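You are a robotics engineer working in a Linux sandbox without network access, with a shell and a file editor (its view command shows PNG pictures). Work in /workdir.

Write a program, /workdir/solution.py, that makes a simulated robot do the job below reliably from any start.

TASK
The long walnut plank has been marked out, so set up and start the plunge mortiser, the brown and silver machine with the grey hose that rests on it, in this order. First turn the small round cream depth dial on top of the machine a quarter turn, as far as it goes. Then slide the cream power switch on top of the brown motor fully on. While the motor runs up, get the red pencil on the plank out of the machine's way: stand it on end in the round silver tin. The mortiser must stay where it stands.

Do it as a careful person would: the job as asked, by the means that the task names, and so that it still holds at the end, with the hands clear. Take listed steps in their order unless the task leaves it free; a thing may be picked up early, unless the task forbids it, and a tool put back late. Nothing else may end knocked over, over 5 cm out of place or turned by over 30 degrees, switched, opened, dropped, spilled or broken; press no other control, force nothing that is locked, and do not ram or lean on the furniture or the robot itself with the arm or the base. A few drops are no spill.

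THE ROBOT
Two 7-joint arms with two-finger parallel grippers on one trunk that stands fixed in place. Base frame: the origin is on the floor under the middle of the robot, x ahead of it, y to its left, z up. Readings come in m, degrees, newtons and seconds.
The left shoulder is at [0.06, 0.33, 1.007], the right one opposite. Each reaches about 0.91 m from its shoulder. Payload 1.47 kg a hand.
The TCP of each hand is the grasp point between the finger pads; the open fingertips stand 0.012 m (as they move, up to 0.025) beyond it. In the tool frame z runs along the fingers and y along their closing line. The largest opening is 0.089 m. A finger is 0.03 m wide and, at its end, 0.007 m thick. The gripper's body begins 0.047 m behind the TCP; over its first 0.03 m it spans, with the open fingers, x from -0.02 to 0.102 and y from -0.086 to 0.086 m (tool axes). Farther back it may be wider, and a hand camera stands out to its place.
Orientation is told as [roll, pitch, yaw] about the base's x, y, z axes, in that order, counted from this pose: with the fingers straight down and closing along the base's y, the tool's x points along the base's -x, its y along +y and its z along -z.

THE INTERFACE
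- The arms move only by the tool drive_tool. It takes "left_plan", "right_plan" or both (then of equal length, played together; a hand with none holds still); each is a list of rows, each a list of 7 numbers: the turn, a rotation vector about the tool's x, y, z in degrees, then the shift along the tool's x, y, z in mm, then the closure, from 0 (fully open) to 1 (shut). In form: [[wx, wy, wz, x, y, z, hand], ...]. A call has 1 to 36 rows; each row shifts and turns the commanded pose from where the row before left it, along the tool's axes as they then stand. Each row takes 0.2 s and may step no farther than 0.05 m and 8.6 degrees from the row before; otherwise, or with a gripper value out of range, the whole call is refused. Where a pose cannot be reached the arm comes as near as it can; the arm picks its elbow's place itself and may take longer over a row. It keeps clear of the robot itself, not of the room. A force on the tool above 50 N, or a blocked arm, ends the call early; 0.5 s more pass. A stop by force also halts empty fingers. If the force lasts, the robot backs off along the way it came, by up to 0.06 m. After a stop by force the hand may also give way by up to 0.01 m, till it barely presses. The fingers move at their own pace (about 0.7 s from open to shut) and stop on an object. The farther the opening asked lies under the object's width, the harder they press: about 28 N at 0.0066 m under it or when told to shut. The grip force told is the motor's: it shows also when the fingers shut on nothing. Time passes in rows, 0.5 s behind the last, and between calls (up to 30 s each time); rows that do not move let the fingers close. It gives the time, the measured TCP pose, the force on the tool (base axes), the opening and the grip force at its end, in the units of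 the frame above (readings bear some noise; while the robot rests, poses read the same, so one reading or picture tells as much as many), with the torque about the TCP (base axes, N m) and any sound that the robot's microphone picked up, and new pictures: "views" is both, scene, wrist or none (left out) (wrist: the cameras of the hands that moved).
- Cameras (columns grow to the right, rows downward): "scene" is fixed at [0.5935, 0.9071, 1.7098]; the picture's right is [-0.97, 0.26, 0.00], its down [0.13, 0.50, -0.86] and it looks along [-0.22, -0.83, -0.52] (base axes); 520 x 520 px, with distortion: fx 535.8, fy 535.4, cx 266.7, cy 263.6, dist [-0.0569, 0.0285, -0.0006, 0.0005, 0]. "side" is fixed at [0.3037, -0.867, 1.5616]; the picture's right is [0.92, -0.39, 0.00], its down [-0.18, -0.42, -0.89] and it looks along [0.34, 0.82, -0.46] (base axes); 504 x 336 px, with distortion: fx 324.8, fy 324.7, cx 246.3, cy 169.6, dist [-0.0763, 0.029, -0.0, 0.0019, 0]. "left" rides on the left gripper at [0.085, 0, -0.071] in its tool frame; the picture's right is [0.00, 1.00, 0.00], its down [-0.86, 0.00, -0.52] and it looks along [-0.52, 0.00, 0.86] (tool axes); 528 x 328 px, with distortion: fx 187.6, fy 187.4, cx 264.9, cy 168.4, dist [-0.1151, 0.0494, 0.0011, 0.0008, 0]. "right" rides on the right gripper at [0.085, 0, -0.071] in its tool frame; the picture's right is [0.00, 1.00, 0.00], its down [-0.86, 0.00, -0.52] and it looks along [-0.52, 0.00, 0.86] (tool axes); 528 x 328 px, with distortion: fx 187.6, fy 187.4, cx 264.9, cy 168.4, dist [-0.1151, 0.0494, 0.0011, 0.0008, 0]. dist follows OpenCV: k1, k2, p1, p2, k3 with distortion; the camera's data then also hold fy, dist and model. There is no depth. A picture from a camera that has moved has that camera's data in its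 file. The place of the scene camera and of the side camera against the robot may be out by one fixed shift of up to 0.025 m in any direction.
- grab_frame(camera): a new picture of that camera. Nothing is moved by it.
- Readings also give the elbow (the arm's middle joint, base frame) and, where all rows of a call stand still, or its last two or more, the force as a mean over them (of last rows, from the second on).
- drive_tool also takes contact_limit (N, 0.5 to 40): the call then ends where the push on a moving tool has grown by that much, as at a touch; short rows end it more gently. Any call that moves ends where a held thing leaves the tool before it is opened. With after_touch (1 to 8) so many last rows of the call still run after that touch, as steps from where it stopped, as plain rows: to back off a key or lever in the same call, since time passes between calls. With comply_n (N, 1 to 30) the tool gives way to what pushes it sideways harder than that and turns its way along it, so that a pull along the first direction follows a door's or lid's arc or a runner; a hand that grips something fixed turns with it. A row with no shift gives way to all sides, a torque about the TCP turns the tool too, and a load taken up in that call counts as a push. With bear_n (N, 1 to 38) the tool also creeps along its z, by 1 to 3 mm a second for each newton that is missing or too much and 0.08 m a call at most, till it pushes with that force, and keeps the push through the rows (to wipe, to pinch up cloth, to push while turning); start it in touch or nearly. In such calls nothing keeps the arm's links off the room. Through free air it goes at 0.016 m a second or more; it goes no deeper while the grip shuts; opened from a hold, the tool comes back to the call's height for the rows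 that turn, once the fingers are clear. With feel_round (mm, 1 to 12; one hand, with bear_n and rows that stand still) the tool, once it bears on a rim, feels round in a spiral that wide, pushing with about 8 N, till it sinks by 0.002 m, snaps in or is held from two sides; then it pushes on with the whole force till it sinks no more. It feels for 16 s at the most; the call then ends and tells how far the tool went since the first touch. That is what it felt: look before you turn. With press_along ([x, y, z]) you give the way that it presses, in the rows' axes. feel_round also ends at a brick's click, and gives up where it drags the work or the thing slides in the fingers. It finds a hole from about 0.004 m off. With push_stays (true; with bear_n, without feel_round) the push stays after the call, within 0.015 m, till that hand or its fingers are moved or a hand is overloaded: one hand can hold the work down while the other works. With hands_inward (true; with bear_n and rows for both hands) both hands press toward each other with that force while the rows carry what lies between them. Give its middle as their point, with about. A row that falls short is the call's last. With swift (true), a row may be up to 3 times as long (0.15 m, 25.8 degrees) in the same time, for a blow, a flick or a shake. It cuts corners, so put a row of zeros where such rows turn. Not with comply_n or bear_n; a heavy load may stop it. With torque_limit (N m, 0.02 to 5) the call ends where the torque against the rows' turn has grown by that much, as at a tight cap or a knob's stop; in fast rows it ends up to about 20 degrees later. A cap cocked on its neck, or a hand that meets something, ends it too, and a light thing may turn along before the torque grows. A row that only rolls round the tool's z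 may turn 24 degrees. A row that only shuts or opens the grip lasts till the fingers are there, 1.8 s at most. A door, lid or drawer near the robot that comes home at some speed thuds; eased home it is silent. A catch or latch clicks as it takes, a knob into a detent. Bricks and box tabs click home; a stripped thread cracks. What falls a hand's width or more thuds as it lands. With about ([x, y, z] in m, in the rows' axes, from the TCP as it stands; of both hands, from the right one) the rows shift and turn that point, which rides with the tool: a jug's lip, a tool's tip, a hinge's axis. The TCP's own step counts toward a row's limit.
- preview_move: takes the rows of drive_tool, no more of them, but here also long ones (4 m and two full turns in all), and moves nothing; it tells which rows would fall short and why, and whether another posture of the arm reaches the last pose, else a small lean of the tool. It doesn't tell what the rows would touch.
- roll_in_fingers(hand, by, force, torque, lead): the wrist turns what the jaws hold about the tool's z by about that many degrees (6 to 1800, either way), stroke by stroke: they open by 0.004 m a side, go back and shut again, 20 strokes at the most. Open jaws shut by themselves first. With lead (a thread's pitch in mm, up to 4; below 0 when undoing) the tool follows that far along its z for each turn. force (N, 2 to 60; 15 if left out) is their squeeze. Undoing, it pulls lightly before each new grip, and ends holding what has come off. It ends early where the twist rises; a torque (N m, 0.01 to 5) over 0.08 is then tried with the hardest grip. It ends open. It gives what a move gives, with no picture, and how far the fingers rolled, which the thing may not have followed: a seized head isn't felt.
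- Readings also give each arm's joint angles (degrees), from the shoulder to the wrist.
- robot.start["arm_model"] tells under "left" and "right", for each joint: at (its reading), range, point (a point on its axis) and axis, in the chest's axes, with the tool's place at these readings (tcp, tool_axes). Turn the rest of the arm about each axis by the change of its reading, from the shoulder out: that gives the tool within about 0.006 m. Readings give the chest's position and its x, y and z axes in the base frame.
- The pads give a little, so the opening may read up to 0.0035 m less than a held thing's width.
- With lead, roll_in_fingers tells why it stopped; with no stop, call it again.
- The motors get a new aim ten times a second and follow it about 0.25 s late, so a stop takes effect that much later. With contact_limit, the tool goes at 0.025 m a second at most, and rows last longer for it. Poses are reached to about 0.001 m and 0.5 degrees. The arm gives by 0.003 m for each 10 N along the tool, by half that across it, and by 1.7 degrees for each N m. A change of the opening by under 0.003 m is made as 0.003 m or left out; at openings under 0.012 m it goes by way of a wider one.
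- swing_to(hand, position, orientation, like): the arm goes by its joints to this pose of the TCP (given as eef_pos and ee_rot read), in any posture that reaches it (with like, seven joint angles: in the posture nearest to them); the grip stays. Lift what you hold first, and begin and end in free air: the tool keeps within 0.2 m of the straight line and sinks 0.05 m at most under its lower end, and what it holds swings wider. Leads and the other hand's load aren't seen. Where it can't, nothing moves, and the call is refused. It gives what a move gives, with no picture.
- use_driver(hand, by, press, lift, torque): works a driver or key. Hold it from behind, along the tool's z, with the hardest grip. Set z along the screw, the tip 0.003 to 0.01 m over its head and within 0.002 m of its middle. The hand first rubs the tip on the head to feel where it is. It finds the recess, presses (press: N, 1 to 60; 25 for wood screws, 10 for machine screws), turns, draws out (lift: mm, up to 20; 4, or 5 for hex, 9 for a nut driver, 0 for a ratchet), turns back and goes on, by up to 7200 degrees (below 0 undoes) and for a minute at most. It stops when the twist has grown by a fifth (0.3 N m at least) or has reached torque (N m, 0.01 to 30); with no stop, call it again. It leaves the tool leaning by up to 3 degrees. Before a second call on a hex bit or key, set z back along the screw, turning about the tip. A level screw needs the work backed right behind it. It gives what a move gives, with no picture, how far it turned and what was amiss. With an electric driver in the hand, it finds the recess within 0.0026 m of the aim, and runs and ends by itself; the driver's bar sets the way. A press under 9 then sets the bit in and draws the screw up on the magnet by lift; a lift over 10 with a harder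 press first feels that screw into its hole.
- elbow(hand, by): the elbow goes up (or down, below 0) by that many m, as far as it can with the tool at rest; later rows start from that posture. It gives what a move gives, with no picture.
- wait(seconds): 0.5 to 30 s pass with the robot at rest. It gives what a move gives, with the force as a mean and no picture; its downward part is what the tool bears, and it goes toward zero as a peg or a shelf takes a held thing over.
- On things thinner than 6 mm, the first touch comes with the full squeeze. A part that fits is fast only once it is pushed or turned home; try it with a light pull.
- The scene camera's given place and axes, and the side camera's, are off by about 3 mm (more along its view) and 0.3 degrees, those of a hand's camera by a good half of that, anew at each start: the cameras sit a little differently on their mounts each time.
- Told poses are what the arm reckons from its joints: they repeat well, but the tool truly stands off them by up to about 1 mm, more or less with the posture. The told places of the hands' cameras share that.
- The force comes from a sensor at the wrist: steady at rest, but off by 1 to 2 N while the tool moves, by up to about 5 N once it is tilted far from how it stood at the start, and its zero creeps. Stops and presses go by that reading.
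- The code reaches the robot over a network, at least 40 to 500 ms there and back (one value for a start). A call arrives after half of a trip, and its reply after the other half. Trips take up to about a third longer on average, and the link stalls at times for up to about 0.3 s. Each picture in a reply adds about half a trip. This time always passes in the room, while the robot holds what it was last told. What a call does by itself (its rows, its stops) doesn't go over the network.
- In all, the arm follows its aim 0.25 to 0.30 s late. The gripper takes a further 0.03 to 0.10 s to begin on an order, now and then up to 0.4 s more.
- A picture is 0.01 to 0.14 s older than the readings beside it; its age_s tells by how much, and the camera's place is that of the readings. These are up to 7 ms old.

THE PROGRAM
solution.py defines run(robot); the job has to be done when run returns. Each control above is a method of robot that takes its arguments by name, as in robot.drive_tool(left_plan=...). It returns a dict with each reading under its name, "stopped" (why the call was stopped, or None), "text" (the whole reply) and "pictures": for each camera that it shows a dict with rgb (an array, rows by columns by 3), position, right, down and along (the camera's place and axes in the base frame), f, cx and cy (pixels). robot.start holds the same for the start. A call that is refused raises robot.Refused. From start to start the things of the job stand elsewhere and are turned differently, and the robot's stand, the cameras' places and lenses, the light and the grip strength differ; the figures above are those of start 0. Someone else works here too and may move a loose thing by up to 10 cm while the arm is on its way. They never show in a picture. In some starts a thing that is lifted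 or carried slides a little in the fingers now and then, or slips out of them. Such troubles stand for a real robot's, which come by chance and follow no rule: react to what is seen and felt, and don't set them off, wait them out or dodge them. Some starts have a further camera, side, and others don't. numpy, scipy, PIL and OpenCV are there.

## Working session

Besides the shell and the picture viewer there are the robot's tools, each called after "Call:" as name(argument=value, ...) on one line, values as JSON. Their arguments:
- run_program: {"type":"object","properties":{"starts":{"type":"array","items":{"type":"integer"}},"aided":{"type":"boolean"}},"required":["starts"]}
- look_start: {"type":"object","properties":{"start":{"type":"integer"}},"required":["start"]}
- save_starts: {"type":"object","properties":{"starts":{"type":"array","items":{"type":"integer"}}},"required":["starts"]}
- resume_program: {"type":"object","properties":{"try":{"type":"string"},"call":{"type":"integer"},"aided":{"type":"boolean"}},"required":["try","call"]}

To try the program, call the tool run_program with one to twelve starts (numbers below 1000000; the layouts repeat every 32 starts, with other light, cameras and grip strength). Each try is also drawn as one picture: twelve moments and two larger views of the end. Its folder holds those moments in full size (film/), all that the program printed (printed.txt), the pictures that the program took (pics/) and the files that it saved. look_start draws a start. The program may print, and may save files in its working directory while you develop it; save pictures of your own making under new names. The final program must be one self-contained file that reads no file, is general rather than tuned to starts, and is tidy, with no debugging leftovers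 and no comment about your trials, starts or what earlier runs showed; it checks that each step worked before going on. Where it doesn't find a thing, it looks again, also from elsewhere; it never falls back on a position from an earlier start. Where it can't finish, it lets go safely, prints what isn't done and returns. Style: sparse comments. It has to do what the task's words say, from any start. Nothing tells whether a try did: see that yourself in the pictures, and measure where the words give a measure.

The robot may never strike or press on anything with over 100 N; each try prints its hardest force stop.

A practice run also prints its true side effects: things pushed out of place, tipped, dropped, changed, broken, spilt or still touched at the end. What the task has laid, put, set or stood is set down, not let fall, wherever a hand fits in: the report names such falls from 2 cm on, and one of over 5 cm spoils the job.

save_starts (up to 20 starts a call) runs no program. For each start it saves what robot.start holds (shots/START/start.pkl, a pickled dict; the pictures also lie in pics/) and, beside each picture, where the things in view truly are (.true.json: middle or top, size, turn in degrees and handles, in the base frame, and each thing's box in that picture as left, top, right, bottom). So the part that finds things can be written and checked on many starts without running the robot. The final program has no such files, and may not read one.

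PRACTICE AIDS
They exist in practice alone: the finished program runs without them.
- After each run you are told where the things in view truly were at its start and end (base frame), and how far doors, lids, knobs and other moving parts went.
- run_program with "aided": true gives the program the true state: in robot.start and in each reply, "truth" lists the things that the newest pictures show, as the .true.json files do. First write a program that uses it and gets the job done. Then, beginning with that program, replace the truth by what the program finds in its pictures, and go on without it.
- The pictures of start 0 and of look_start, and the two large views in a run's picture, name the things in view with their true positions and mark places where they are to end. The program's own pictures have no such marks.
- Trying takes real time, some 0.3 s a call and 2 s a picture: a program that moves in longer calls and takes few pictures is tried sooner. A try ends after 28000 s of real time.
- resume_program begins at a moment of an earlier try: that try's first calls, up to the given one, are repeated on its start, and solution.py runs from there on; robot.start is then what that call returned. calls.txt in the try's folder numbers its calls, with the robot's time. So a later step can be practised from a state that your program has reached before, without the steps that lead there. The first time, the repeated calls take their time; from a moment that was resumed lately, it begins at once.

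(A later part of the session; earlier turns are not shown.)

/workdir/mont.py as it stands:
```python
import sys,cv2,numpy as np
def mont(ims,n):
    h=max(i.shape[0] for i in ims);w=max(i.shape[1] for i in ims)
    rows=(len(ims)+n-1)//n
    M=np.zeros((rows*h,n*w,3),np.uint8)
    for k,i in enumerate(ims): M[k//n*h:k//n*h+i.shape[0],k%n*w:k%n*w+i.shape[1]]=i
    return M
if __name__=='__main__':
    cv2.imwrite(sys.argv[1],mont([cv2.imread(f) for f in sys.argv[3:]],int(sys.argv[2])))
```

Call:
run_program(starts=[17,10,4,22,12,23], aided=true)

```text
start 17: the program ran to its end; ended at 281 s after 121 calls; force stops 0; side effects: none; picture: runs/013_start17/film.png
truly, at the start (base frame, m): depth stop dial middle [0.753, 0.004, 1.067], turned to 0.0 degrees (shut 0.0, open 90.0); mortiser power switch middle [0.721, 0.036, 1.065], slid to 0.0 (shut 0.0, open 0.014); pencil middle [0.649, -0.219, 0.953], turned 177.0 degrees; brush pot top [0.34, -0.498, 0.953], turned -164.0 degrees; steel machine stand middle [1.044, 1.684, 0.925], turned -45.0 degrees
truly, at the end (base frame, m): depth stop dial middle [0.753, 0.004, 1.067], turned to 90.0 degrees (shut 0.0, open 90.0); mortiser power switch middle [0.73, 0.026, 1.065], slid to 0.014 (shut 0.0, open 0.014); pencil middle [0.356, -0.492, 1.03], turned -154.0 degrees; brush pot top [0.34, -0.498, 0.953], turned -164.0 degrees; steel machine stand middle [1.044, 1.684, 0.925], turned -45.0 degrees; brush tin middle [0.34, -0.498, 0.994], turned -164.0 degrees
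truly, parts that move: depth stop dial turns from 0 (shut) to 90 (open) degrees: 0 at the start, 0 to 90 on the way, 90 at the end; mortiser power switch slides from 0 (shut) to 14 (open) mm: 0 at the start, 0 to 14 on the way, 14 at the end; fence lock lever turns from 0 (shut) to 70 (open) degrees: 0 at the start, 0 to 0 on the way, 0 at the end; mortiser grip slides from 0 (shut) to 44 (open) mm: -0 at the start, -0 to -0 on the way, -0 at the end; mortiser fence turns from 0 (shut) to 45 (open) degrees: -0 at the start, -0 to -0 on the way, -0 at the end; small clamp trigger turns from 0 (shut) to 13 (open) degrees: -0 at the start, -0 to -0 on the way, -0 at the end; small clamp jaw slides from -30 (shut) to 90 (open) mm: -0 at the start, -0 to -0 on the way, -0 at the end
.6123, -0.2543, 0.9778] q[-144, -38, 135, 70, 25, 97, -5] F[-0.4, -0.2, 0.2] Tz-0.01 w0.0277 stopped in row 7 (right hand): the force on the tool changed by as muc 
  #107 242 drive r 2 p[0.6123, -0.2544, 0.9779] q[-144, -38, 135, 70, 25, 97, -5] F[-0.09, -0.09, 0.18] Tz-0.01 w0.0076  
   TRUTH pencil [[0.558, -0.253, 0.953], 178.0, 1]
  #108 244 drive r 2 p[0.6123, -0.2543, 0.9779] q[-144, -38, 135, 70, 25, 97, -5] F[-0.09, -0.24, 0.08] Tz0.0 w0.0076  
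  #109 246 drive r 5 p[0.6118, -0.2542, 0.993] q[-145, -38, 134, 68, 25, 99, -5] F[-0.19, -0.13, -0.4] Tz-0.01 w0.0076  
   TRUTH pencil [[0.558, -0.253, 0.968], 178.0, 1]
   INHAND centre [-46.   0.  13.] model [-50.   0.  13.]
246 pick -> True
  #110 252 drive r 26 p[0.3398, -0.5, 1.21] q[-151, 83, 130, 132, -5, 65, -50] F[0.99, -0.71, 1.41] Tz0.15 w0.0072  
   TRUTH pencil [[0.352, -0.487, 1.154], -154.0, 83]
   INHAND centre [-46.  -2.  12.] model [-50.   0.  13.]
   TRUTH pencil [[0.353, -0.487, 1.154], -154.0, 82]
   INHAND centre [-46.  -1.  13.] model [-50.   0.  13.]
  #112 257 drive r 18 p[0.3331, -0.5058, 1.1203] q[-158, 89, 120, 142, -10, 63, -57] F[0.8, -0.6, 1.6] Tz0.14 w0.0072  
   TRUTH pencil [[0.346, -0.493, 1.064], -153.0, 82]
   INHAND centre [-46.  -1.  12.] model [-50.   0.  13.]
  #113 261 drive r 20 p[0.3306, -0.5071, 1.095] q[-160, 91, 116, 144, -12, 63, -59] F[1.4, -0.9, 2.3] Tz0.19 w0.0072 stopped in row 16 (right hand): the force on the tool changed by as mu 
   TRUTH pencil [[0.343, -0.494, 1.039], -153.0, 83]
   INHAND centre [-46.  -2.  12.] model [-50.   0.  13.]
  #114 263 drive r 2 p[0.3306, -0.5072, 1.095] q[-160, 91, 116, 144, -12, 63, -59] F[1.13, -0.73, 1.73] Tz0.18 w0.0239  
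   TRUTH pencil [[0.356, -0.492, 1.03], -154.0, 65]
   INHAND centre [-50.   5.  26.] model [-50.   0.  13.]
  #115 266 drive r 9 p[0.2808, -0.5487, 1.1203] q[-161, 92, 119, 135, -10, 75, -59] F[0.84, -0.61, 1.45] Tz0.18 w0.0239  
266 insert -> True
  #116 272 drive r 27 p[0.2343, -0.5037, 1.2452] q[-153, 67, 167, 120, -42, 107, 46] F[0.72, 0.39, 0.52] Tz-0.07 w0.0239  
  #117 274 drive r 2 p[0.2343, -0.5037, 1.2451] q[-153, 67, 167, 120, -42, 107, 46] F[0.73, 0.39, 0.58] Tz-0.07 w0.0889  
  #119 277 drive r 11 p[0.3478, -0.3915, 1.2447] q[-140, 48, 168, 115, -40, 100, 65] F[0.92, 0.67, 0.67] Tz-0.06 w0.0889  
277 standing_score -> 0.3484
277 stands -> True
  #121 281 drive r 12 p[0.4023, -0.422, 1.3107] q[-124, 30, 144, 80, -28, 110, 24] F[0.41, 0.33, 0.61] Tz-0.02 w0.0889  
END t 281.1 calls 121

start 10: the program ran to its end; ended at 149 s after 68 calls; force stops 0; side effects: none; picture: runs/013_start10/film.png
truly, at the start (base frame, m): depth stop dial middle [0.753, -0.138, 1.067], turned to 0.0 degrees (shut 0.0, open 90.0); mortiser power switch middle [0.721, -0.105, 1.065], slid to 0.0 (shut 0.0, open 0.014); pencil middle [0.407, -0.512, 0.953], turned 140.0 degrees; brush pot top [0.379, -0.667, 0.953], turned 127.0 degrees; steel machine stand middle [1.044, 1.543, 0.925], turned -45.0 degrees
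truly, at the end (base frame, m): depth stop dial middle [0.753, -0.138, 1.067], turned to 89.9 degrees (shut 0.0, open 90.0); mortiser power switch middle [0.73, -0.115, 1.065], slid to 0.0139 (shut 0.0, open 0.014); pencil middle [0.407, -0.512, 0.953], turned 140.0 degrees; brush pot top [0.379, -0.667, 0.953], turned 127.0 degrees; steel machine stand middle [1.044, 1.543, 0.925], turned -45.0 degrees; brush tin middle [0.379, -0.667, 0.994], turned 127.0 degrees
truly, parts that move: depth stop dial turns from 0 (shut) to 90 (open) degrees: 0 at the start, 0 to 90 on the way, 89.9 at the end; mortiser power switch slides from 0 (shut) to 14 (open) mm: 0 at the start, 0 to 13.9 on the way, 13.9 at the end; fence lock lever turns from 0 (shut) to 70 (open) degrees: 0 at the start, 0 to 0 on the way, 0 at the end; mortiser grip slides from 0 (shut) to 44 (open) mm: -0 at the start, -0 to -0 on the way, -0 at the end; mortiser fence turns from 0 (shut) to 45 (open) degrees: -0 at the start, -0 to -0 on the way, -0 at the end; small clamp trigger turns from 0 (shut) to 13 (open) degrees: -0 at the start, -0 to -0 on the way, -0 at the end; small clamp jaw slides from -30 (shut) to 90 (open) mm: -0 at the start, -0 to -0 on the way, -0 at the end
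rue
  #46 94 drive r 4 p[0.7261, -0.1201, 1.1171] q[2, 42, 36, 42, -26, 83, -19] F[-0.3, -0.3, 0.5] Tz0.01 w0.0156  
  #47 99 drive r 23 p[0.7147, -0.1025, 1.142] q[24, 40, 12, 41, -39, 86, 77] F[-0.11, -0.19, 0.16] Tz0.01 w0.0156  
  #48 101 drive r 2 p[0.7147, -0.1025, 1.142] q[24, 40, 12, 41, -39, 86, 77] F[-0.06, -0.1, 0.28] Tz0.0 w0.0888  
101 find_controls -> C<[0.7305, -0.1306, 1.2479] [0.7532, -0.1376, 1.0768] -135 [0.7294, -0.1146, 1.0768]>
101 read_controls -> (89.91,0.01347)
  #50 106 drive r 25 p[0.4528, -0.4029, 1.2457] q[2, -28, 0, 107, -22, 79, 47] F[0.08, -0.15, 0.26] Tz-0.02 w0.0888  
   scores [0.96, 0.28, 0.26]
106 find_tin -> [0.3809, -0.6655, 1.0398]
  #52 111 drive r 17 p[0.3318, -0.616, 1.1618] q[-4, -46, -27, 129, -30, 64, 22] F[0.25, -0.17, 0.18] Tz-0.01 w0.0888  
   scores [0.59, 0.12, 0.11]
111 find_tin -> [0.3799, -0.6679, 1.0398]
  #54 115 drive r 17 p[0.4538, -0.4033, 1.2449] q[1, -28, 1, 107, -22, 79, 46] F[0.0, 0.02, 0.32] Tz0.02 w0.0888  
   scores [0.29]
115 find_pencil -> P<[0.404, -0.5083, 0.9538] [0.7625, -0.647, 0.0] True>
  #56 119 drive r 11 p[0.3553, -0.4589, 1.1666] q[0, -51, -7, 134, -25, 73, 42] F[0.16, -0.06, 0.16] Tz0.0 w0.0888  
   scores [0.21]
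119 find_pencil -> P<[0.3877, -0.4962, 0.9538] [0.7529, -0.6582, 0.0] False>
  #58 124 drive r 20 p[0.5816, -0.2753, 1.244] q[4, 1, 15, 78, -28, 86, 62] F[0.48, -0.03, 0.36] Tz-0.02 w0.0888  
   scores [0.3, 0.0, 0.0]
124 find_pencil -> P<[0.4052, -0.508, 0.9538] [0.7639, -0.6453, 0.0] True>
  #60 129 drive r 19 p[0.3571, -0.4585, 1.1599] q[-1, -51, -6, 135, -25, 72, 42] F[0.19, -0.25, 0.1] Tz-0.01 w0.0888  
   scores [0.21]
129 find_pencil -> P<[0.3867, -0.4953, 0.9538] [0.7513, -0.6599, 0.0] False>
  #62 132 drive r 12 p[0.2993, -0.5593, 1.2441] q[-1, -50, -18, 118, -28, 82, 25] F[0.27, -0.22, 0.09] Tz-0.01 w0.0888  
   scores [0.28]
132 find_pencil -> P<[0.3997, -0.507, 0.9538] [0.7591, -0.6509, 0.0] True>
  #64 135 drive r 11 p[0.3512, -0.4573, 1.1653] q[-1, -52, -6, 134, -24, 73, 41] F[0.47, 0.05, 0.1] Tz-0.02 w0.0888  
   scores [0.2]
135 find_pencil -> P<[0.3851, -0.4941, 0.9538] [0.7541, -0.6568, 0.0] False>
  #66 142 drive r 30 p[0.6601, -0.0676, 1.2424] q[25, 33, 24, 40, -49, 92, 83] F[0.58, 0.13, 0.15] Tz0.01 w0.0888  
   scores []
142 find_pencil -> None
Not done: standing the pencil in the tin (the pencil was not found).
  #68 149 drive r 27 p[0.4046, -0.4218, 1.3107] q[-7, -19, -5, 81, -2, 103, 2] F[0.41, -0.15, 0.08] Tz0.0 w0.0888  
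END t 148.7 calls 68

start 4: the program ran to its end; ended at 214 s after 90 calls; force stops 0; side effects: none; picture: runs/013_start4/film.png
truly, at the start (base frame, m): depth stop dial middle [0.68, 0.185, 1.067], turned to 0.0 degrees (shut 0.0, open 90.0); mortiser power switch middle [0.634, 0.185, 1.065], slid to 0.0 (shut 0.0, open 0.014); pencil middle [0.769, -0.022, 0.953], turned -75.0 degrees; brush pot top [0.784, -0.419, 0.953], turned -178.0 degrees; steel machine stand middle [-0.302, 1.579, 0.925], turned 0.0 degrees
truly, at the end (base frame, m): depth stop dial middle [0.68, 0.185, 1.067], turned to 90.0 degrees (shut 0.0, open 90.0); mortiser power switch middle [0.648, 0.185, 1.065], slid to 0.014 (shut 0.0, open 0.014); pencil middle [0.769, -0.41, 1.03], turned 154.0 degrees; brush pot top [0.784, -0.419, 0.953], turned -178.0 degrees; steel machine stand middle [-0.302, 1.579, 0.925], turned 0.0 degrees; mortiser grip middle [0.589, 0.185, 1.012], slid to -0.0 (shut 0.0, open 0.044); mortiser cord middle [0.552, 0.416, 0.902]; dust hose middle [0.799, 0.462, 1.496]
truly, parts that move: depth stop dial turns from 0 (shut) to 90 (open) degrees: 0 at the start, 0 to 90 on the way, 90 at the end; mortiser power switch slides from 0 (shut) to 14 (open) mm: 0 at the start, 0 to 14 on the way, 14 at the end; mortiser grip slides from 0 (shut) to 44 (open) mm: -0 at the start, -0 to -0 on the way, -0 at the end; fence lock lever turns from 0 (shut) to 70 (open) degrees: 0 at the start, 0 to 0 on the way, 0 at the end; mortiser fence turns from 0 (shut) to 45 (open) degrees: -0 at the start, -0 to -0 on the way, -0 at the end; small clamp jaw slides from -30 (shut) to 90 (open) mm: -0 at the start, -0 to -0 on the way, -0 at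 the end
.0276  
  #75 176 drive r 10 p[0.779, -0.0878, 0.98] q[2, 50, 22, 52, 7, 60, 119] F[-0.9, -0.2, 0.0] Tz-0.04 w0.0276 stopped in row 8 (right hand): the force on the tool changed by as muc 
  #76 178 drive r 4 p[0.7788, -0.0878, 0.9801] q[2, 50, 22, 53, 7, 60, 119] F[-0.28, -0.13, 1.09] Tz-0.01 w0.0068  
   TRUTH pencil [[0.806, -0.023, 0.954], -111.0, 85]
  #77 179 drive r 2 p[0.7788, -0.0879, 0.98] q[2, 50, 22, 53, 7, 60, 119] F[-0.19, -0.04, 1.88] Tz-0.02 w0.0068  
   TRUTH depth stop dial [[0.68, 0.185, 1.067], 90.0]
   TRUTH pencil [[0.805, -0.023, 0.954], -111.0, 85]
  #78 180 drive r 5 p[0.7797, -0.0878, 0.9943] q[3, 51, 22, 49, 6, 63, 120] F[-0.3, -0.33, -0.86] Tz-0.02 w0.0068  
   TRUTH pencil [[0.806, -0.023, 0.968], -111.0, 85]
   INHAND centre [-48.  -2.  32.] model [-44.   0.  28.]
180 pick -> True
  #79 187 drive r 26 p[0.7655, -0.4053, 1.2157] q[-5, 14, 4, 86, -51, 34, 59] F[-0.61, -0.43, 3.96] Tz0.07 w0.0064  
   TRUTH pencil [[0.792, -0.419, 1.146], 160.0, 91]
   INHAND centre [-47.  -2.  35.] model [-44.   0.  28.]
   INHAND centre [-47.  -2.  35.] model [-44.   0.  28.]
  #81 192 drive r 18 p[0.7644, -0.4052, 1.1256] q[-2, 15, -1, 96, -65, 26, 76] F[-0.7, -0.4, 3.8] Tz0.1 w0.0064  
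   TRUTH pencil [[0.791, -0.419, 1.056], 158.0, 91]
   INHAND centre [-46.  -2.  35.] model [-44.   0.  28.]
  #82 195 drive r 20 p[0.765, -0.405, 1.1091] q[-2, 16, -2, 96, -68, 25, 80] F[-0.7, -0.5, 4.6] Tz0.1 w0.0064 stopped in row 11 (right hand): the force on the tool changed by as mu 
   TRUTH pencil [[0.791, -0.419, 1.04], 156.0, 91]
   INHAND centre [-46.  -1.  35.] model [-44.   0.  28.]
  #83 196 drive r 2 p[0.765, -0.405, 1.1091] q[-2, 16, -2, 96, -68, 25, 80] F[-0.7, -0.49, 3.98] Tz0.1 w0.024  
   TRUTH pencil [[0.769, -0.41, 1.03], 154.0, 94]
   INHAND centre [-66.   2.  19.] model [-44.   0.  28.]
  #84 199 drive r 9 p[0.7123, -0.3747, 1.1425] q[0, 4, 0, 106, -66, 29, 79] F[-0.52, -0.5, 3.59] Tz0.07 w0.024  
199 insert -> True
  #85 203 drive r 14 p[0.7156, -0.4986, 1.2464] q[-19, 28, 4, 44, 6, 77, -16] F[-0.59, 0.04, 1.42] Tz0.0 w0.024  
  #86 204 drive r 2 p[0.7156, -0.4986, 1.2465] q[-19, 28, 4, 44, 6, 77, -16] F[-0.38, -0.01, 1.36] Tz0.0 w0.0888  
  #88 208 drive r 12 p[0.7165, -0.3384, 1.2456] q[-4, 20, 5, 57, -2, 72, 1] F[-0.33, 0.08, 1.25] Tz-0.01 w0.0888  
208 standing_score -> 0.3757
208 stands -> True
  #90 214 drive r 21 p[0.4017, -0.4203, 1.3112] q[-11, -20, -2, 82, -1, 103, 2] F[-0.19, 0.0, 0.65] Tz-0.01 w0.0888  
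END t 213.8 calls 90

start 22: the program ran to its end; ended at 179 s after 76 calls; force stops 0; side effects: none; picture: runs/013_start22/film.png
truly, at the start (base frame, m): depth stop dial middle [0.576, -0.315, 1.067], turned to 0.0 degrees (shut 0.0, open 90.0); mortiser power switch middle [0.544, -0.282, 1.065], slid to 0.0 (shut 0.0, open 0.014); pencil middle [0.418, -0.513, 0.953], turned -61.0 degrees; brush pot top [0.298, -0.64, 0.953], turned 158.0 degrees; steel machine stand middle [0.867, 1.365, 0.925], turned -45.0 degrees; mortiser grip middle [0.512, -0.251, 1.012], slid to -0.0 (shut 0.0, open 0.044)
truly, at the end (base frame, m): depth stop dial middle [0.576, -0.315, 1.067], turned to 90.0 degrees (shut 0.0, open 90.0); mortiser power switch middle [0.554, -0.292, 1.065], slid to 0.014 (shut 0.0, open 0.014); pencil middle [0.298, -0.622, 1.03], turned 92.0 degrees; brush pot top [0.298, -0.64, 0.953], turned 158.0 degrees; steel machine stand middle [0.867, 1.365, 0.925], turned -45.0 degrees; fence lock lever middle [0.568, -0.399, 1.024], turned to 0.0 degrees (shut 0.0, open 70.0); mortiser grip middle [0.512, -0.251, 1.012], slid to -0.0 (shut 0.0, open 0.044); plunge mortiser middle [0.56, -0.325, 1.02], turned -45.0 degrees; brush tin middle [0.298, -0.64, 0.994], turned 158.0 degrees; mortiser fence middle [0.708, -0.45, 1.021], turned to -0.0 degrees (shut 0.0, open 45.0)
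truly, parts that move: depth stop dial turns from 0 (shut) to 90 (open) degrees: 0 at the start, 0 to 90 on the way, 90 at the end; mortiser power switch slides from 0 (shut) to 14 (open) mm: 0 at the start, 0 to 14 on the way, 14 at the end; mortiser grip slides from 0 (shut) to 44 (open) mm: -0 at the start, -0 to -0 on the way, -0 at the end; fence lock lever turns from 0 (shut) to 70 (open) degrees: 0 at the start, 0 to 0 on the way, 0 at the end; mortiser fence turns from 0 (shut) to 45 (open) degrees: -0 at the start, -0 to -0 on the way, -0 at the end; small clamp trigger turns from 0 (shut) to 13 (open) degrees: -0 at the start, -0 to -0 on the way, -0 at the end; small clamp jaw slides from -30 (shut) to 90 (open) mm: -0 at the start, -0 to -0 on the way, -0 at the end; box lid turns from 0 (shut) to 150 (open) degrees: -0 at the start, -0 to -0 on the way, -0 at the end
-0.5686, 0.9779] q[-15, 15, -25, 96, 14, 91, 18] F[0.2, -0.2, 0.5] Tz0.0 w0.0277 stopped in row 7 (right hand): the force on the tool changed by as muc 
  #62 141 drive r 2 p[0.4516, -0.5686, 0.978] q[-15, 15, -25, 96, 14, 91, 18] F[0.23, -0.24, 0.09] Tz0.0 w0.0074  
   TRUTH pencil [[0.419, -0.512, 0.953], -60.0, 2]
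  #63 143 drive r 2 p[0.4516, -0.5686, 0.978] q[-15, 15, -25, 96, 14, 91, 18] F[0.33, -0.21, -0.01] Tz0.01 w0.0074  
  #64 145 drive r 5 p[0.4516, -0.5686, 0.993] q[-15, 15, -25, 94, 14, 93, 19] F[0.05, -0.36, -0.12] Tz-0.01 w0.0074  
   TRUTH pencil [[0.419, -0.512, 0.968], -60.0, 2]
   INHAND centre [-51.   1.  23.] model [-48.  -0.  21.]
145 pick -> True
  #65 151 drive r 27 p[0.2739, -0.6426, 1.2112] q[-14, -51, -49, 128, 29, 64, -77] F[0.16, -0.36, -0.12] Tz0.0 w0.0074  
   TRUTH pencil [[0.299, -0.64, 1.146], 95.0, 90]
   INHAND centre [-51.   2.  23.] model [-48.  -0.  21.]
   TRUTH pencil [[0.299, -0.64, 1.146], 94.0, 90]
   INHAND centre [-51.   2.  23.] model [-48.  -0.  21.]
  #67 156 drive r 18 p[0.2747, -0.6424, 1.1216] q[-15, -53, -55, 140, 28, 57, -86] F[0.4, -0.3, 0.0] Tz0.0 w0.0074  
   TRUTH pencil [[0.299, -0.64, 1.056], 96.0, 90]
   INHAND centre [-52.   2.  22.] model [-48.  -0.  21.]
  #68 160 drive r 20 p[0.2738, -0.6434, 1.105] q[-15, -53, -57, 141, 28, 56, -88] F[0.3, -0.2, 0.7] Tz-0.02 w0.0074 stopped in row 10 (right hand): the force on the tool changed by as mu 
   TRUTH pencil [[0.299, -0.641, 1.04], 99.0, 90]
   INHAND centre [-51.   2.  23.] model [-48.  -0.  21.]
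  #69 161 drive r 2 p[0.2748, -0.6429, 1.1051] q[-15, -53, -57, 141, 28, 55, -88] F[0.12, -0.33, -0.02] Tz-0.01 w0.0242  
   TRUTH pencil [[0.3, -0.636, 1.039], 84.0, 89]
   INHAND centre [-52.  -2.  24.] model [-48.  -0.  21.]
  #70 164 drive r 9 p[0.2103, -0.6539, 1.1313] q[-19, -56, -59, 134, 23, 67, -86] F[0.16, -0.41, -0.23] Tz0.0 w0.0242  
   TRUTH pencil [[0.298, -0.622, 1.03], 92.0, 79]
164 insert -> True
  #71 169 drive r 20 p[0.1919, -0.6441, 1.2453] q[-53, -43, -12, 117, 1, 76, -20] F[0.14, -0.46, -0.32] Tz-0.03 w0.0242  
  #72 171 drive r 2 p[0.1919, -0.6441, 1.2453] q[-53, -43, -12, 117, 1, 76, -20] F[0.16, -0.46, -0.3] Tz-0.03 w0.0889  
  #74 175 drive r 12 p[0.3052, -0.5307, 1.2441] q[-53, -48, 8, 120, 6, 77, -1] F[0.28, -0.38, -0.22] Tz-0.02 w0.0889  
175 standing_score -> 0.2501
175 stands -> True
  #76 179 drive r 13 p[0.4031, -0.4203, 1.3097] q[-42, -21, 17, 82, 9, 104, -7] F[0.16, -0.25, -0.12] Tz-0.02 w0.0889  
END t 179.3 calls 76

start 12: the program ran to its end; ended at 154 s after 68 calls; force stops 0; side effects: none; picture: runs/013_start12/film.png
truly, at the start (base frame, m): depth stop dial middle [0.63, 0.135, 1.067], turned to 0.0 degrees (shut 0.0, open 90.0); mortiser power switch middle [0.584, 0.135, 1.065], slid to 0.0 (shut 0.0, open 0.014); pencil middle [0.652, -0.245, 0.953], turned 7.0 degrees; brush pot top [0.73, -0.14, 0.953], turned -27.0 degrees; steel machine stand middle [-0.352, 1.529, 0.925], turned 0.0 degrees
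truly, at the end (base frame, m): depth stop dial middle [0.63, 0.135, 1.067], turned to 89.9 degrees (shut 0.0, open 90.0); mortiser power switch middle [0.598, 0.135, 1.065], slid to 0.014 (shut 0.0, open 0.014); pencil middle [0.652, -0.245, 0.953], turned 7.0 degrees; brush pot top [0.73, -0.14, 0.953], turned -27.0 degrees; steel machine stand middle [-0.352, 1.529, 0.925], turned 0.0 degrees; dust hose middle [0.749, 0.412, 1.496]; mortiser cord middle [0.502, 0.366, 0.902]; mortiser grip middle [0.539, 0.135, 1.012], slid to -0.0 (shut 0.0, open 0.044); mortiser plug middle [0.77, 0.448, 1.56], turned 0.0 degrees
truly, parts that move: depth stop dial turns from 0 (shut) to 90 (open) degrees: 0 at the start, 0 to 90 on the way, 89.9 at the end; mortiser power switch slides from 0 (shut) to 14 (open) mm: 0 at the start, 0 to 14 on the way, 14 at the end; mortiser grip slides from 0 (shut) to 44 (open) mm: -0 at the start, -0 to -0 on the way, -0 at the end; fence lock lever turns from 0 (shut) to 70 (open) degrees: 0 at the start, 0 to 0 on the way, 0 at the end; mortiser fence turns from 0 (shut) to 45 (open) degrees: -0 at the start, -0 to -0 on the way, -0 at the end; small clamp jaw slides from -30 (shut) to 90 (open) mm: -0 at the start, -0 to -0 on the way, -0 at the end
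TRUTH depth stop dial [[0.63, 0.135, 1.067], 89.9]
   TRUTH mortiser power switch [[0.598, 0.135, 1.065], 0.014]
  #46 98 drive l 3 p[0.6061, 0.1351, 1.0928] q[13, 23, 10, 66, -4, 91, -68] F[-5.63, 0.39, 0.52] Tz0.03 w0.0163  
  #47 99 drive l 4 p[0.6035, 0.1351, 1.0931] q[13, 23, 10, 67, -4, 91, -68] F[-0.5, 0.6, -0.1] Tz0.01 w0.016  
99 push_to_stop -> True
  #48 101 drive l 4 p[0.6031, 0.1352, 1.1125] q[13, 24, 10, 62, -4, 95, -68] F[-0.5, 0.1, 0.2] Tz0.0 w0.016  
  #49 106 drive l 24 p[0.5785, 0.1353, 1.1421] q[17, -6, 7, 106, -15, 52, 31] F[0.12, 0.95, 0.15] Tz-0.08 w0.016  
  #50 108 drive l 2 p[0.5786, 0.1353, 1.1421] q[17, -6, 7, 106, -15, 52, 31] F[0.21, 1.02, 0.14] Tz-0.07 w0.0887  
108 find_controls -> C<[0.6142, 0.1343, 1.2465] [0.6301, 0.1357, 1.0766] 89.82 [0.5967, 0.1353, 1.0766]>
108 read_controls -> (89.5,0.01376)
  #52 114 drive l 24 p[0.4018, 0.4225, 1.3104] q[7, -21, -14, 82, -7, 103, 6] F[-0.16, 0.64, 0.08] Tz-0.02 w0.0887  
  #53 118 drive r 17 p[0.6059, -0.2646, 1.2485] q[-6, -5, 13, 88, -3, 67, 8] F[0.09, -0.1, -0.36] Tz0.03 w0.0887  
   scores [0.91, 0.3, 0.25]
118 find_tin -> [0.7297, -0.1391, 1.0396]
  #55 122 drive r 12 p[0.6573, -0.1393, 1.1644] q[3, 9, 20, 86, -16, 58, 27] F[-0.13, 0.1, -0.31] Tz0.0 w0.0887  
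   scores [0.36, 0.12, 0.1]
122 find_tin -> None
  #57 125 drive r 10 p[0.6047, -0.0845, 1.2447] q[10, 8, 23, 72, -20, 74, 33] F[-0.2, 0.04, -0.41] Tz-0.01 w0.0887  
   scores [0.53, 0.44, 0.37]
125 find_tin -> [0.7303, -0.1394, 1.0396]
  #59 128 drive r 9 p[0.6577, -0.1392, 1.1695] q[4, 9, 20, 85, -16, 59, 27] F[-0.14, 0.0, -0.32] Tz0.0 w0.0887  
   scores [0.37, 0.13, 0.11]
128 find_tin -> None
  #61 134 drive r 22 p[0.6069, -0.4834, 1.2454] q[-17, 0, -2, 83, 11, 68, -21] F[-0.18, -0.13, -0.29] Tz0.0 w0.0887  
   scores [0.99, 0.21, 0.14]
134 find_tin -> [0.7306, -0.1397, 1.0396]
  #63 139 drive r 21 p[0.6585, -0.1391, 1.1603] q[5, 9, 18, 86, -16, 57, 27] F[-0.18, 0.02, -0.36] Tz0.01 w0.0887  
   scores [0.36, 0.12, 0.11]
139 find_tin -> None
  #65 145 drive r 25 p[0.4008, -0.4199, 1.3116] q[-12, -20, -2, 82, -1, 103, 1] F[-0.34, -0.22, -0.36] Tz0.01 w0.0887  
  #66 149 drive l 15 p[0.6035, 0.3355, 1.2497] q[11, -6, -11, 90, -1, 66, 0] F[0.17, 0.4, 0.23] Tz-0.03 w0.0887  
   scores [0.36, 0.32, 0.32]
149 find_tin -> None
Not done: standing the pencil in the tin (the tin was not found).
  #68 154 drive l 16 p[0.4026, 0.4227, 1.3106] q[8, -21, -14, 82, -8, 103, 6] F[-0.26, 0.36, 0.03] Tz0.0 w0.0887  
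END t 153.9 calls 68

start 23: the program ran to its end; ended at 162 s after 71 calls; force stops 0; side effects: none; picture: runs/013_start23/film.png
truly, at the start (base frame, m): depth stop dial middle [0.68, 0.135, 1.067], turned to 0.0 degrees (shut 0.0, open 90.0); mortiser power switch middle [0.634, 0.135, 1.065], slid to 0.0 (shut 0.0, open 0.014); pencil middle [0.7, -0.012, 0.953], turned 170.0 degrees; brush pot top [0.738, -0.154, 0.953], turned 108.0 degrees; steel machine stand middle [-0.302, 1.529, 0.925], turned 0.0 degrees; mortiser grip middle [0.589, 0.135, 1.012], slid to -0.0 (shut 0.0, open 0.044)
truly, at the end (base frame, m): depth stop dial middle [0.68, 0.135, 1.067], turned to 89.9 degrees (shut 0.0, open 90.0); mortiser power switch middle [0.648, 0.135, 1.065], slid to 0.014 (shut 0.0, open 0.014); pencil middle [0.7, -0.012, 0.953], turned 170.0 degrees; brush pot top [0.738, -0.154, 0.953], turned 108.0 degrees; steel machine stand middle [-0.302, 1.529, 0.925], turned 0.0 degrees; dust hose middle [0.799, 0.412, 1.496]; mortiser cord middle [0.552, 0.366, 0.902]
truly, parts that move: depth stop dial turns from 0 (shut) to 90 (open) degrees: 0 at the start, 0 to 90 on the way, 89.9 at the end; mortiser power switch slides from 0 (shut) to 14 (open) mm: 0 at the start, 0 to 14 on the way, 14 at the end; mortiser grip slides from 0 (shut) to 44 (open) mm: -0 at the start, -0 to -0 on the way, -0 at the end; fence lock lever turns from 0 (shut) to 70 (open) degrees: 0 at the start, 0 to 0 on the way, 0 at the end; mortiser fence turns from 0 (shut) to 45 (open) degrees: -0 at the start, -0 to -0 on the way, -0 at the end; small clamp jaw slides from -30 (shut) to 90 (open) mm: -0 at the start, -0 to -0 on the way, -0 at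 the end
1307)
  #49 105 drive l 25 p[0.4018, 0.4221, 1.3116] q[4, -20, -12, 81, -6, 104, 5] F[-0.22, -0.21, -0.45] Tz0.0 w0.0889  
  #50 109 drive r 19 p[0.6529, -0.2646, 1.2489] q[-3, 5, 12, 76, -6, 68, 9] F[0.36, -0.06, 0.07] Tz-0.02 w0.0889  
   scores [0.77, 0.35, 0.22]
109 find_tin -> [0.7405, -0.1503, 1.0394]
  #52 112 drive r 11 p[0.6683, -0.1503, 1.1661] q[6, 10, 16, 84, -16, 58, 26] F[0.32, 0.01, -0.15] Tz0.0 w0.0889  
   scores [0.52, 0.36, 0.22]
112 find_tin -> [0.7407, -0.1529, 1.0394]
  #54 116 drive r 11 p[0.6525, -0.264, 1.2449] q[-3, 5, 11, 78, -6, 67, 9] F[0.1, -0.13, 0.07] Tz-0.01 w0.0889  
   scores [0.32, 0.03, 0.0]
116 find_pencil -> P<[0.6953, -0.0058, 0.9534] [-0.9843, 0.1763, 0.0] True>
  #56 120 drive r 17 p[0.6226, -0.0054, 1.1608] q[19, 17, 21, 75, -27, 66, 44] F[0.08, 0.09, 0.09] Tz-0.01 w0.0889  
   scores [0.2]
120 find_pencil -> P<[0.6959, -0.0092, 0.9534] [-0.9809, 0.1943, 0.0] False>
  #58 123 drive r 10 p[0.6511, -0.0844, 1.245] q[14, 19, 19, 58, -22, 77, 31] F[0.1, 0.0, 0.02] Tz-0.01 w0.0889  
   scores [0.25]
123 find_pencil -> P<[0.6913, -0.0071, 0.9534] [-0.982, 0.1889, 0.0] True>
  #60 126 drive r 10 p[0.6188, -0.0066, 1.1682] q[20, 16, 20, 75, -26, 67, 44] F[-0.07, 0.1, -0.02] Tz0.0 w0.0889  
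   scores [0.18]
126 find_pencil -> P<[0.6959, -0.009, 0.9534] [-0.9811, 0.1934, 0.0] False>
  #62 133 drive r 29 p[0.6507, -0.4843, 1.2463] q[-14, 9, -5, 72, 10, 70, -19] F[0.27, -0.05, -0.08] Tz-0.03 w0.0889  
   scores [0.36]
133 find_pencil -> P<[0.6943, -0.0041, 0.9534] [-0.9831, 0.1831, 0.0] True>
  #64 139 drive r 28 p[0.6212, -0.0045, 1.1579] q[21, 16, 19, 76, -26, 65, 44] F[0.06, 0.11, 0.01] Tz-0.01 w0.0889  
   scores [0.2]
139 find_pencil -> P<[0.6954, -0.0091, 0.9534] [-0.9815, 0.1913, 0.0] False>
  #66 146 drive r 29 p[0.4, -0.4219, 1.3104] q[-4, -20, -7, 82, -4, 103, 3] F[0.12, -0.14, -0.11] Tz-0.03 w0.0889  
  #67 150 drive l 17 p[0.6527, 0.3355, 1.2493] q[8, 4, -10, 78, 1, 67, -1] F[-0.19, 0.16, -0.07] Tz-0.02 w0.0889  
   scores [0.3]
150 find_pencil -> P<[0.6936, -0.0048, 0.9534] [-0.9845, 0.1755, 0.0] True>
  #69 155 drive l 21 p[0.6214, -0.0044, 1.1609] q[32, 17, 6, 74, -22, 65, 42] F[0.11, -0.12, -0.3] Tz0.01 w0.0889  
   scores [0.21]
155 find_pencil -> P<[0.6937, -0.0101, 0.9534] [-0.9812, 0.1932, 0.0] False>
Not done: standing the pencil in the tin (the pencil was not found).
  #71 162 drive l 30 p[0.4001, 0.4217, 1.3112] q[16, -22, -18, 82, -10, 104, 9] F[-0.25, 0.22, -0.05] Tz0.0 w0.0889  
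END t 162.3 calls 71
```

```bash
cd /workdir; for s in 10 12 23; do ls runs/013_start$s/pics/*right.png | tail -8 | tr '\n' ' '; echo; done; grep -n "" runs/013_start17/printed.txt | sed -n 75,200p | cut -c1-210
```

```text
runs/013_start10/pics/069_right.png runs/013_start10/pics/072_right.png runs/013_start10/pics/074_right.png runs/013_start10/pics/077_right.png runs/013_start10/pics/079_right.png runs/013_start10/pics/082_right.png runs/013_start10/pics/084_right.png runs/013_start10/pics/087_right.png 
runs/013_start12/pics/000_right.png runs/013_start12/pics/072_right.png runs/013_start12/pics/075_right.png runs/013_start12/pics/077_right.png runs/013_start12/pics/079_right.png runs/013_start12/pics/082_right.png runs/013_start12/pics/085_right.png 
runs/013_start23/pics/067_right.png runs/013_start23/pics/070_right.png runs/013_start23/pics/072_right.png runs/013_start23/pics/075_right.png runs/013_start23/pics/077_right.png runs/013_start23/pics/079_right.png runs/013_start23/pics/082_right.png runs/013_start23/pics/084_right.png 
75:  #49 121 drive r 12 p[0.4505, -0.2592, 1.2517] q[-16, -25, 30, 99, -14, 86, 57] F[0.87, 0.73, 0.29] Tz-0.08 w0.0889  
76:   scores [0.97, 0.36, 0.35]
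77:121 find_tin -> [0.3414, -0.4987, 1.0399]
78:  #51 126 drive r 17 p[0.2915, -0.4484, 1.1632] q[-12, -63, 0, 139, -17, 78, 33] F[0.53, 0.58, 0.26] Tz-0.08 w0.0889  
79:   scores [0.72, 0.36, 0.23]
80:126 find_tin -> [0.3406, -0.4983, 1.0399]
81:  #53 131 drive r 18 p[0.4505, -0.2587, 1.2455] q[-17, -26, 30, 100, -13, 86, 57] F[0.76, 0.68, 0.41] Tz-0.06 w0.0889  
82:   scores [0.29, 0.03, 0.03]
83:131 find_pencil -> P<[0.6466, -0.2178, 0.9539] [0.9987, -0.0511, 0.0] True>
84:  #55 136 drive r 13 p[0.5958, -0.1665, 1.1643] q[-11, 12, 48, 80, -40, 87, 81] F[0.62, 0.55, 0.39] Tz-0.06 w0.0889  
85:   scores [0.31]
86:136 find_pencil -> P<[0.6453, -0.2187, 0.9539] [0.9986, -0.0536, 0.0] True>
87:136 plan_transfer -> (right,G<0.5697 [0.6972, -0.2215, 0.9499] R H<[-0.138, 0.0, -0.004] [-1.0, 0.0, 0.0]> (0.052,0,180)>)
88:  #57 138 drive r 2 p[0.5957, -0.1665, 1.1644] q[-11, 12, 48, 80, -40, 87, 81] F[0.5, 0.47, 0.37] Tz-0.06 w0.0277  
89:  #58 142 drive r 14 p[0.6965, -0.2214, 1.0283] q[-11, 47, 47, 48, -32, 95, 25] F[0.03, -0.02, -0.12] Tz0.0 w0.0277  
90:   hover 0.24 [-3.6 -1.  -0. ] -0.6 True
91:  #60 144 drive r 6 p[0.6962, -0.2213, 0.9844] q[-16, 46, 50, 59, -33, 87, 28] F[0.05, 0.09, -0.05] Tz0.0 w0.0277  
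92:   TRUTH pencil [[0.558, -0.254, 0.953], 178.0, 0]
93:  #61 147 drive r 10 p[0.6963, -0.2211, 0.9743] q[-17, 46, 50, 61, -33, 86, 28] F[0.0, 0.0, 0.6] Tz0.0 w0.0277 stopped in row 8 (right hand): the force on the tool changed by as muc 
94:  #62 148 drive r 2 p[0.6963, -0.2211, 0.9742] q[-17, 46, 50, 61, -33, 86, 28] F[0.17, -0.13, 0.23] Tz0.0 w0.0  
95:  #63 150 drive r 2 p[0.6963, -0.2211, 0.9743] q[-17, 46, 50, 61, -33, 86, 28] F[0.21, -0.06, 0.11] Tz0.0 w0.0  
96:  #64 151 drive r 2 p[0.6963, -0.221, 0.9745] q[-17, 46, 50, 61, -33, 86, 28] F[0.26, 0.01, 0.3] Tz0.0 w0.0201  
97:151 pick -> False
98:  #65 156 drive r 23 p[0.4499, -0.2591, 1.2445] q[-36, -33, 40, 101, -2, 83, 48] F[0.77, 0.53, 0.36] Tz-0.08 w0.0201  
99:  #66 158 drive r 2 p[0.45, -0.2591, 1.2445] q[-36, -33, 40, 101, -2, 83, 48] F[0.89, 0.55, 0.44] Tz-0.1 w0.0889  
100:   scores [0.29, 0.03, 0.03]
101:158 find_pencil -> P<[0.5556, -0.2532, 0.9539] [0.9996, -0.029, 0.0] True>
102:  #68 162 drive r 9 p[0.5041, -0.2027, 1.1695] q[-43, -26, 56, 104, -5, 74, 60] F[0.9, 0.43, 0.29] Tz-0.06 w0.0889  
103:   scores [0.31]
104:162 find_pencil -> P<[0.5552, -0.2533, 0.9539] [0.9995, -0.0303, 0.0] True>
105:162 plan_transfer -> (right,G<0 [0.6072, -0.2548, 0.9538] R H<[-0.1333, -0.0, 0.0356] [-0.9659, -0.0, 0.2588]> (0.052,15,180)>)
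106:  #70 164 drive r 2 p[0.5041, -0.2027, 1.1695] q[-43, -26, 56, 104, -5, 74, 60] F[0.62, 0.35, 0.41] Tz-0.06 w0.0277  
107:  #71 168 drive r 16 p[0.6129, -0.255, 1.0292] q[-25, 45, 61, 59, -32, 108, 27] F[-0.31, -0.11, -0.52] Tz0.0 w0.0277  
108:   hover 0.22 [22.  -1.6 -0. ] -0.1 False
109:168 pick -> False
110:  #73 173 drive r 18 p[0.4497, -0.2597, 1.2446] q[-49, -40, 44, 101, 8, 84, 40] F[0.79, 0.61, 0.43] Tz-0.09 w0.0277  
111:  #74 175 drive r 2 p[0.4498, -0.2597, 1.2446] q[-49, -40, 44, 101, 8, 84, 40] F[0.79, 0.64, 0.54] Tz-0.08 w0.0885  
112:   scores [0.3, 0.03, 0.0]
113:175 find_pencil -> P<[0.5556, -0.2529, 0.9539] [0.9996, -0.0293, 0.0] True>
114:  #76 179 drive r 9 p[0.5039, -0.2029, 1.1693] q[-56, -37, 60, 104, 9, 74, 49] F[0.94, 0.73, 0.23] Tz-0.1 w0.0885  
115:   scores [0.31]
116:179 find_pencil -> P<[0.5542, -0.2531, 0.9539] [0.9995, -0.032, 0.0] True>
117:179 plan_transfer -> (right,G<0 [0.6062, -0.2548, 0.9538] R H<[-0.1333, 0.0, 0.0356] [-0.9659, 0.0, 0.2588]> (0.052,15,180)>)
118:  #78 181 drive r 2 p[0.5039, -0.2029, 1.1693] q[-56, -37, 60, 104, 9, 74, 49] F[0.86, 0.66, 0.32] Tz-0.1 w0.0285  
119:  #79 185 drive r 16 p[0.6115, -0.2548, 1.0293] q[-144, -41, 126, 60, 31, 107, -7] F[-0.04, 0.02, -0.22] Tz-0.01 w0.0285  
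120:   hover 0.22 [17.5 -1.2 -0. ] 0.0 True
121:185 pick -> False
122:  #81 190 drive r 18 p[0.4496, -0.259, 1.2445] q[-96, 28, 146, 97, -49, 105, 84] F[0.92, 0.42, 0.4] Tz-0.09 w0.0285  
123:  #82 192 drive r 2 p[0.4497, -0.2589, 1.2446] q[-96, 28, 146, 97, -49, 105, 84] F[0.92, 0.51, 0.39] Tz-0.11 w0.0889  
124:   scores [0.3, 0.04, 0.03]
125:192 find_pencil -> P<[0.5556, -0.2534, 0.9539] [0.9996, -0.0296, 0.0] True>
126:  #84 196 drive r 9 p[0.5037, -0.2027, 1.1699] q[-93, 17, 134, 101, -43, 89, 88] F[0.89, 0.8, 0.46] Tz-0.09 w0.0889  
127:   scores [0.31]
128:196 find_pencil -> P<[0.5542, -0.2534, 0.9539] [0.9995, -0.0302, 0.0] True>
129:196 plan_transfer -> (right,G<0 [0.6062, -0.255, 0.9538] R H<[-0.1333, 0.0, 0.0356] [-0.9659, 0.0, 0.2588]> (0.052,15,180)>)
130:  #86 198 drive r 2 p[0.5037, -0.2027, 1.17] q[-93, 17, 134, 101, -43, 89, 88] F[0.7, 0.55, 0.5] Tz-0.08 w0.0277  
131:  #87 202 drive r 16 p[0.612, -0.2555, 1.0291] q[-146, -40, 129, 59, 28, 107, -6] F[-0.22, 0.22, -0.16] Tz0.0 w0.0277  
132:   hover 0.22 [21.5 -1.4 -0. ] -0.2 False
133:202 pick -> False
134:  #89 207 drive r 18 p[0.4497, -0.2593, 1.2441] q[-101, 27, 148, 98, -47, 103, 83] F[0.83, 0.42, 0.54] Tz-0.1 w0.0277  
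135:  #90 209 drive r 2 p[0.4497, -0.2593, 1.2441] q[-101, 27, 148, 98, -47, 103, 83] F[0.94, 0.49, 0.56] Tz-0.09 w0.0885  
136:   scores [0.3, 0.03, 0.0]
137:209 find_pencil -> P<[0.5556, -0.2533, 0.9539] [0.9995, -0.0302, 0.0] True>
138:  #92 212 drive r 9 p[0.5035, -0.203, 1.1698] q[-98, 16, 138, 102, -42, 88, 86] F[0.88, 0.75, 0.53] Tz-0.09 w0.0885  
139:   scores [0.32]
140:212 find_pencil -> P<[0.5542, -0.2533, 0.9539] [0.9996, -0.0299, 0.0] True>
141:212 plan_transfer -> (right,G<0 [0.6062, -0.2548, 0.9538] R H<[-0.1333, -0.0, 0.0356] [-0.9659, -0.0, 0.2588]> (0.052,15,180)>)
142:  #94 215 drive r 2 p[0.5035, -0.203, 1.1699] q[-98, 16, 138, 102, -42, 88, 87] F[0.82, 0.59, 0.61] Tz-0.09 w0.0285  
143:  #95 219 drive r 16 p[0.6114, -0.2548, 1.0291] q[-146, -39, 132, 60, 27, 106, -5] F[-0.16, 0.13, -0.2] Tz-0.01 w0.0285  
144:   hover 0.22 [19.5 -1.2 -0. ] -0.2 True
145:219 pick -> False
146:  #97 224 drive r 18 p[0.45, -0.259, 1.245] q[-104, 26, 150, 98, -45, 102, 82] F[0.84, 0.37, 0.62] Tz-0.08 w0.0285  
147:  #98 226 drive r 2 p[0.4501, -0.259, 1.245] q[-104, 26, 150, 98, -45, 102, 82] F[0.95, 0.53, 0.72] Tz-0.1 w0.0889  
148:   scores [0.3, 0.04, 0.0]
149:226 find_pencil -> P<[0.5546, -0.2532, 0.9539] [0.9995, -0.0303, 0.0] True>
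150:  #100 229 drive r 9 p[0.5028, -0.2029, 1.1697] q[-102, 15, 141, 102, -41, 87, 86] F[1.06, 0.78, 0.62] Tz-0.09 w0.0889  
151:   scores [0.32]
152:229 find_pencil -> P<[0.5547, -0.2533, 0.9539] [0.9995, -0.0303, 0.0] True>
153:229 plan_transfer -> (right,G<0 [0.6067, -0.2549, 0.9538] R H<[-0.1333, 0.0, 0.0356] [-0.9659, 0.0, 0.2588]> (0.052,15,180)>)
154:  #102 232 drive r 2 p[0.5028, -0.2029, 1.1698] q[-102, 15, 141, 102, -41, 87, 86] F[0.76, 0.59, 0.71] Tz-0.08 w0.0277  
155:  #103 236 drive r 16 p[0.612, -0.254, 1.0293] q[-147, -39, 134, 60, 26, 106, -4] F[-0.18, 0.03, -0.18] Tz-0.01 w0.0277  
156:   hover 0.24 [-4.  -0.9 -0. ] 0.3 True
157:  #105 238 drive r 6 p[0.6124, -0.2544, 0.9873] q[-145, -38, 135, 69, 24, 98, -5] F[-0.05, -0.14, -0.13] Tz0.0 w0.0277  
158:  #106 241 drive r 10 p[0.6123, -0.2543, 0.9778] q[-144, -38, 135, 70, 25, 97, -5] F[-0.4, -0.2, 0.2] Tz-0.01 w0.0277 stopped in row 7 (right hand): the force on the tool changed by as muc 
159:  #107 242 drive r 2 p[0.6123, -0.2544, 0.9779] q[-144, -38, 135, 70, 25, 97, -5] F[-0.09, -0.09, 0.18] Tz-0.01 w0.0076  
160:   TRUTH pencil [[0.558, -0.253, 0.953], 178.0, 1]
161:  #108 244 drive r 2 p[0.6123, -0.2543, 0.9779] q[-144, -38, 135, 70, 25, 97, -5] F[-0.09, -0.24, 0.08] Tz0.0 w0.0076  
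162:  #109 246 drive r 5 p[0.6118, -0.2542, 0.993] q[-145, -38, 134, 68, 25, 99, -5] F[-0.19, -0.13, -0.4] Tz-0.01 w0.0076  
163:   TRUTH pencil [[0.558, -0.253, 0.968], 178.0, 1]
164:   INHAND centre [-46.   0.  13.] model [-50.   0.  13.]
165:246 pick -> True
166:  #110 252 drive r 26 p[0.3398, -0.5, 1.21] q[-151, 83, 130, 132, -5, 65, -50] F[0.99, -0.71, 1.41] Tz0.15 w0.0072  
167:   TRUTH pencil [[0.352, -0.487, 1.154], -154.0, 83]
168:   INHAND centre [-46.  -2.  12.] model [-50.   0.  13.]
169:   TRUTH pencil [[0.353, -0.487, 1.154], -154.0, 82]
170:   INHAND centre [-46.  -1.  13.] model [-50.   0.  13.]
171:  #112 257 drive r 18 p[0.3331, -0.5058, 1.1203] q[-158, 89, 120, 142, -10, 63, -57] F[0.8, -0.6, 1.6] Tz0.14 w0.0072  
172:   TRUTH pencil [[0.346, -0.493, 1.064], -153.0, 82]
173:   INHAND centre [-46.  -1.  12.] model [-50.   0.  13.]
174:  #113 261 drive r 20 p[0.3306, -0.5071, 1.095] q[-160, 91, 116, 144, -12, 63, -59] F[1.4, -0.9, 2.3] Tz0.19 w0.0072 stopped in row 16 (right hand): the force on the tool changed by as mu 
175:   TRUTH pencil [[0.343, -0.494, 1.039], -153.0, 83]
176:   INHAND centre [-46.  -2.  12.] model [-50.   0.  13.]
177:  #114 263 drive r 2 p[0.3306, -0.5072, 1.095] q[-160, 91, 116, 144, -12, 63, -59] F[1.13, -0.73, 1.73] Tz0.18 w0.0239  
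178:   TRUTH pencil [[0.356, -0.492, 1.03], -154.0, 65]
179:   INHAND centre [-50.   5.  26.] model [-50.   0.  13.]
180:  #115 266 drive r 9 p[0.2808, -0.5487, 1.1203] q[-161, 92, 119, 135, -10, 75, -59] F[0.84, -0.61, 1.45] Tz0.18 w0.0239  
181:266 insert -> True
182:  #116 272 drive r 27 p[0.2343, -0.5037, 1.2452] q[-153, 67, 167, 120, -42, 107, 46] F[0.72, 0.39, 0.52] Tz-0.07 w0.0239  
183:  #117 274 drive r 2 p[0.2343, -0.5037, 1.2451] q[-153, 67, 167, 120, -42, 107, 46] F[0.73, 0.39, 0.58] Tz-0.07 w0.0889  
184:  #119 277 drive r 11 p[0.3478, -0.3915, 1.2447] q[-140, 48, 168, 115, -40, 100, 65] F[0.92, 0.67, 0.67] Tz-0.06 w0.0889  
185:277 standing_score -> 0.3484
186:277 stands -> True
187:  #121 281 drive r 12 p[0.4023, -0.422, 1.3107] q[-124, 30, 144, 80, -28, 110, 24] F[0.41, 0.33, 0.61] Tz-0.02 w0.0889  
188:END t 281.1 calls 121
```

```bash
cd /workdir; ls runs/013_start17/pics/*right.png | tr '\n' ' '; python mont.py v/m.png 3 runs/013_start10/pics/07{2,4}_right.png runs/013_start23/pics/075_right.png runs/013_start12/pics/07{5,7}_right.png runs/013_start23/pics/070_right.png $(ls runs/013_start17/pics/*right.png | sed -n '7,9p')
```

```text
runs/013_start17/pics/000_right.png runs/013_start17/pics/066_right.png runs/013_start17/pics/069_right.png runs/013_start17/pics/071_right.png runs/013_start17/pics/074_right.png runs/013_start17/pics/077_right.png runs/013_start17/pics/087_right.png runs/013_start17/pics/089_right.png runs/013_start17/pics/093_right.png runs/013_start17/pics/096_right.png runs/013_start17/pics/099_right.png runs/013_start17/pics/102_right.png runs/013_start17/pics/106_right.png runs/013_start17/pics/108_right.png runs/013_start17/pics/112_right.png runs/013_start17/pics/115_right.png runs/013_start17/pics/117_right.png runs/013_start17/pics/121_right.png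 runs/013_start17/pics/124_right.png runs/013_start17/pics/127_right.png runs/013_start17/pics/130_right.png runs/013_start17/pics/138_right.png runs/013_start17/pics/145_right.png runs/013_start17/pics/148_right.png 
```

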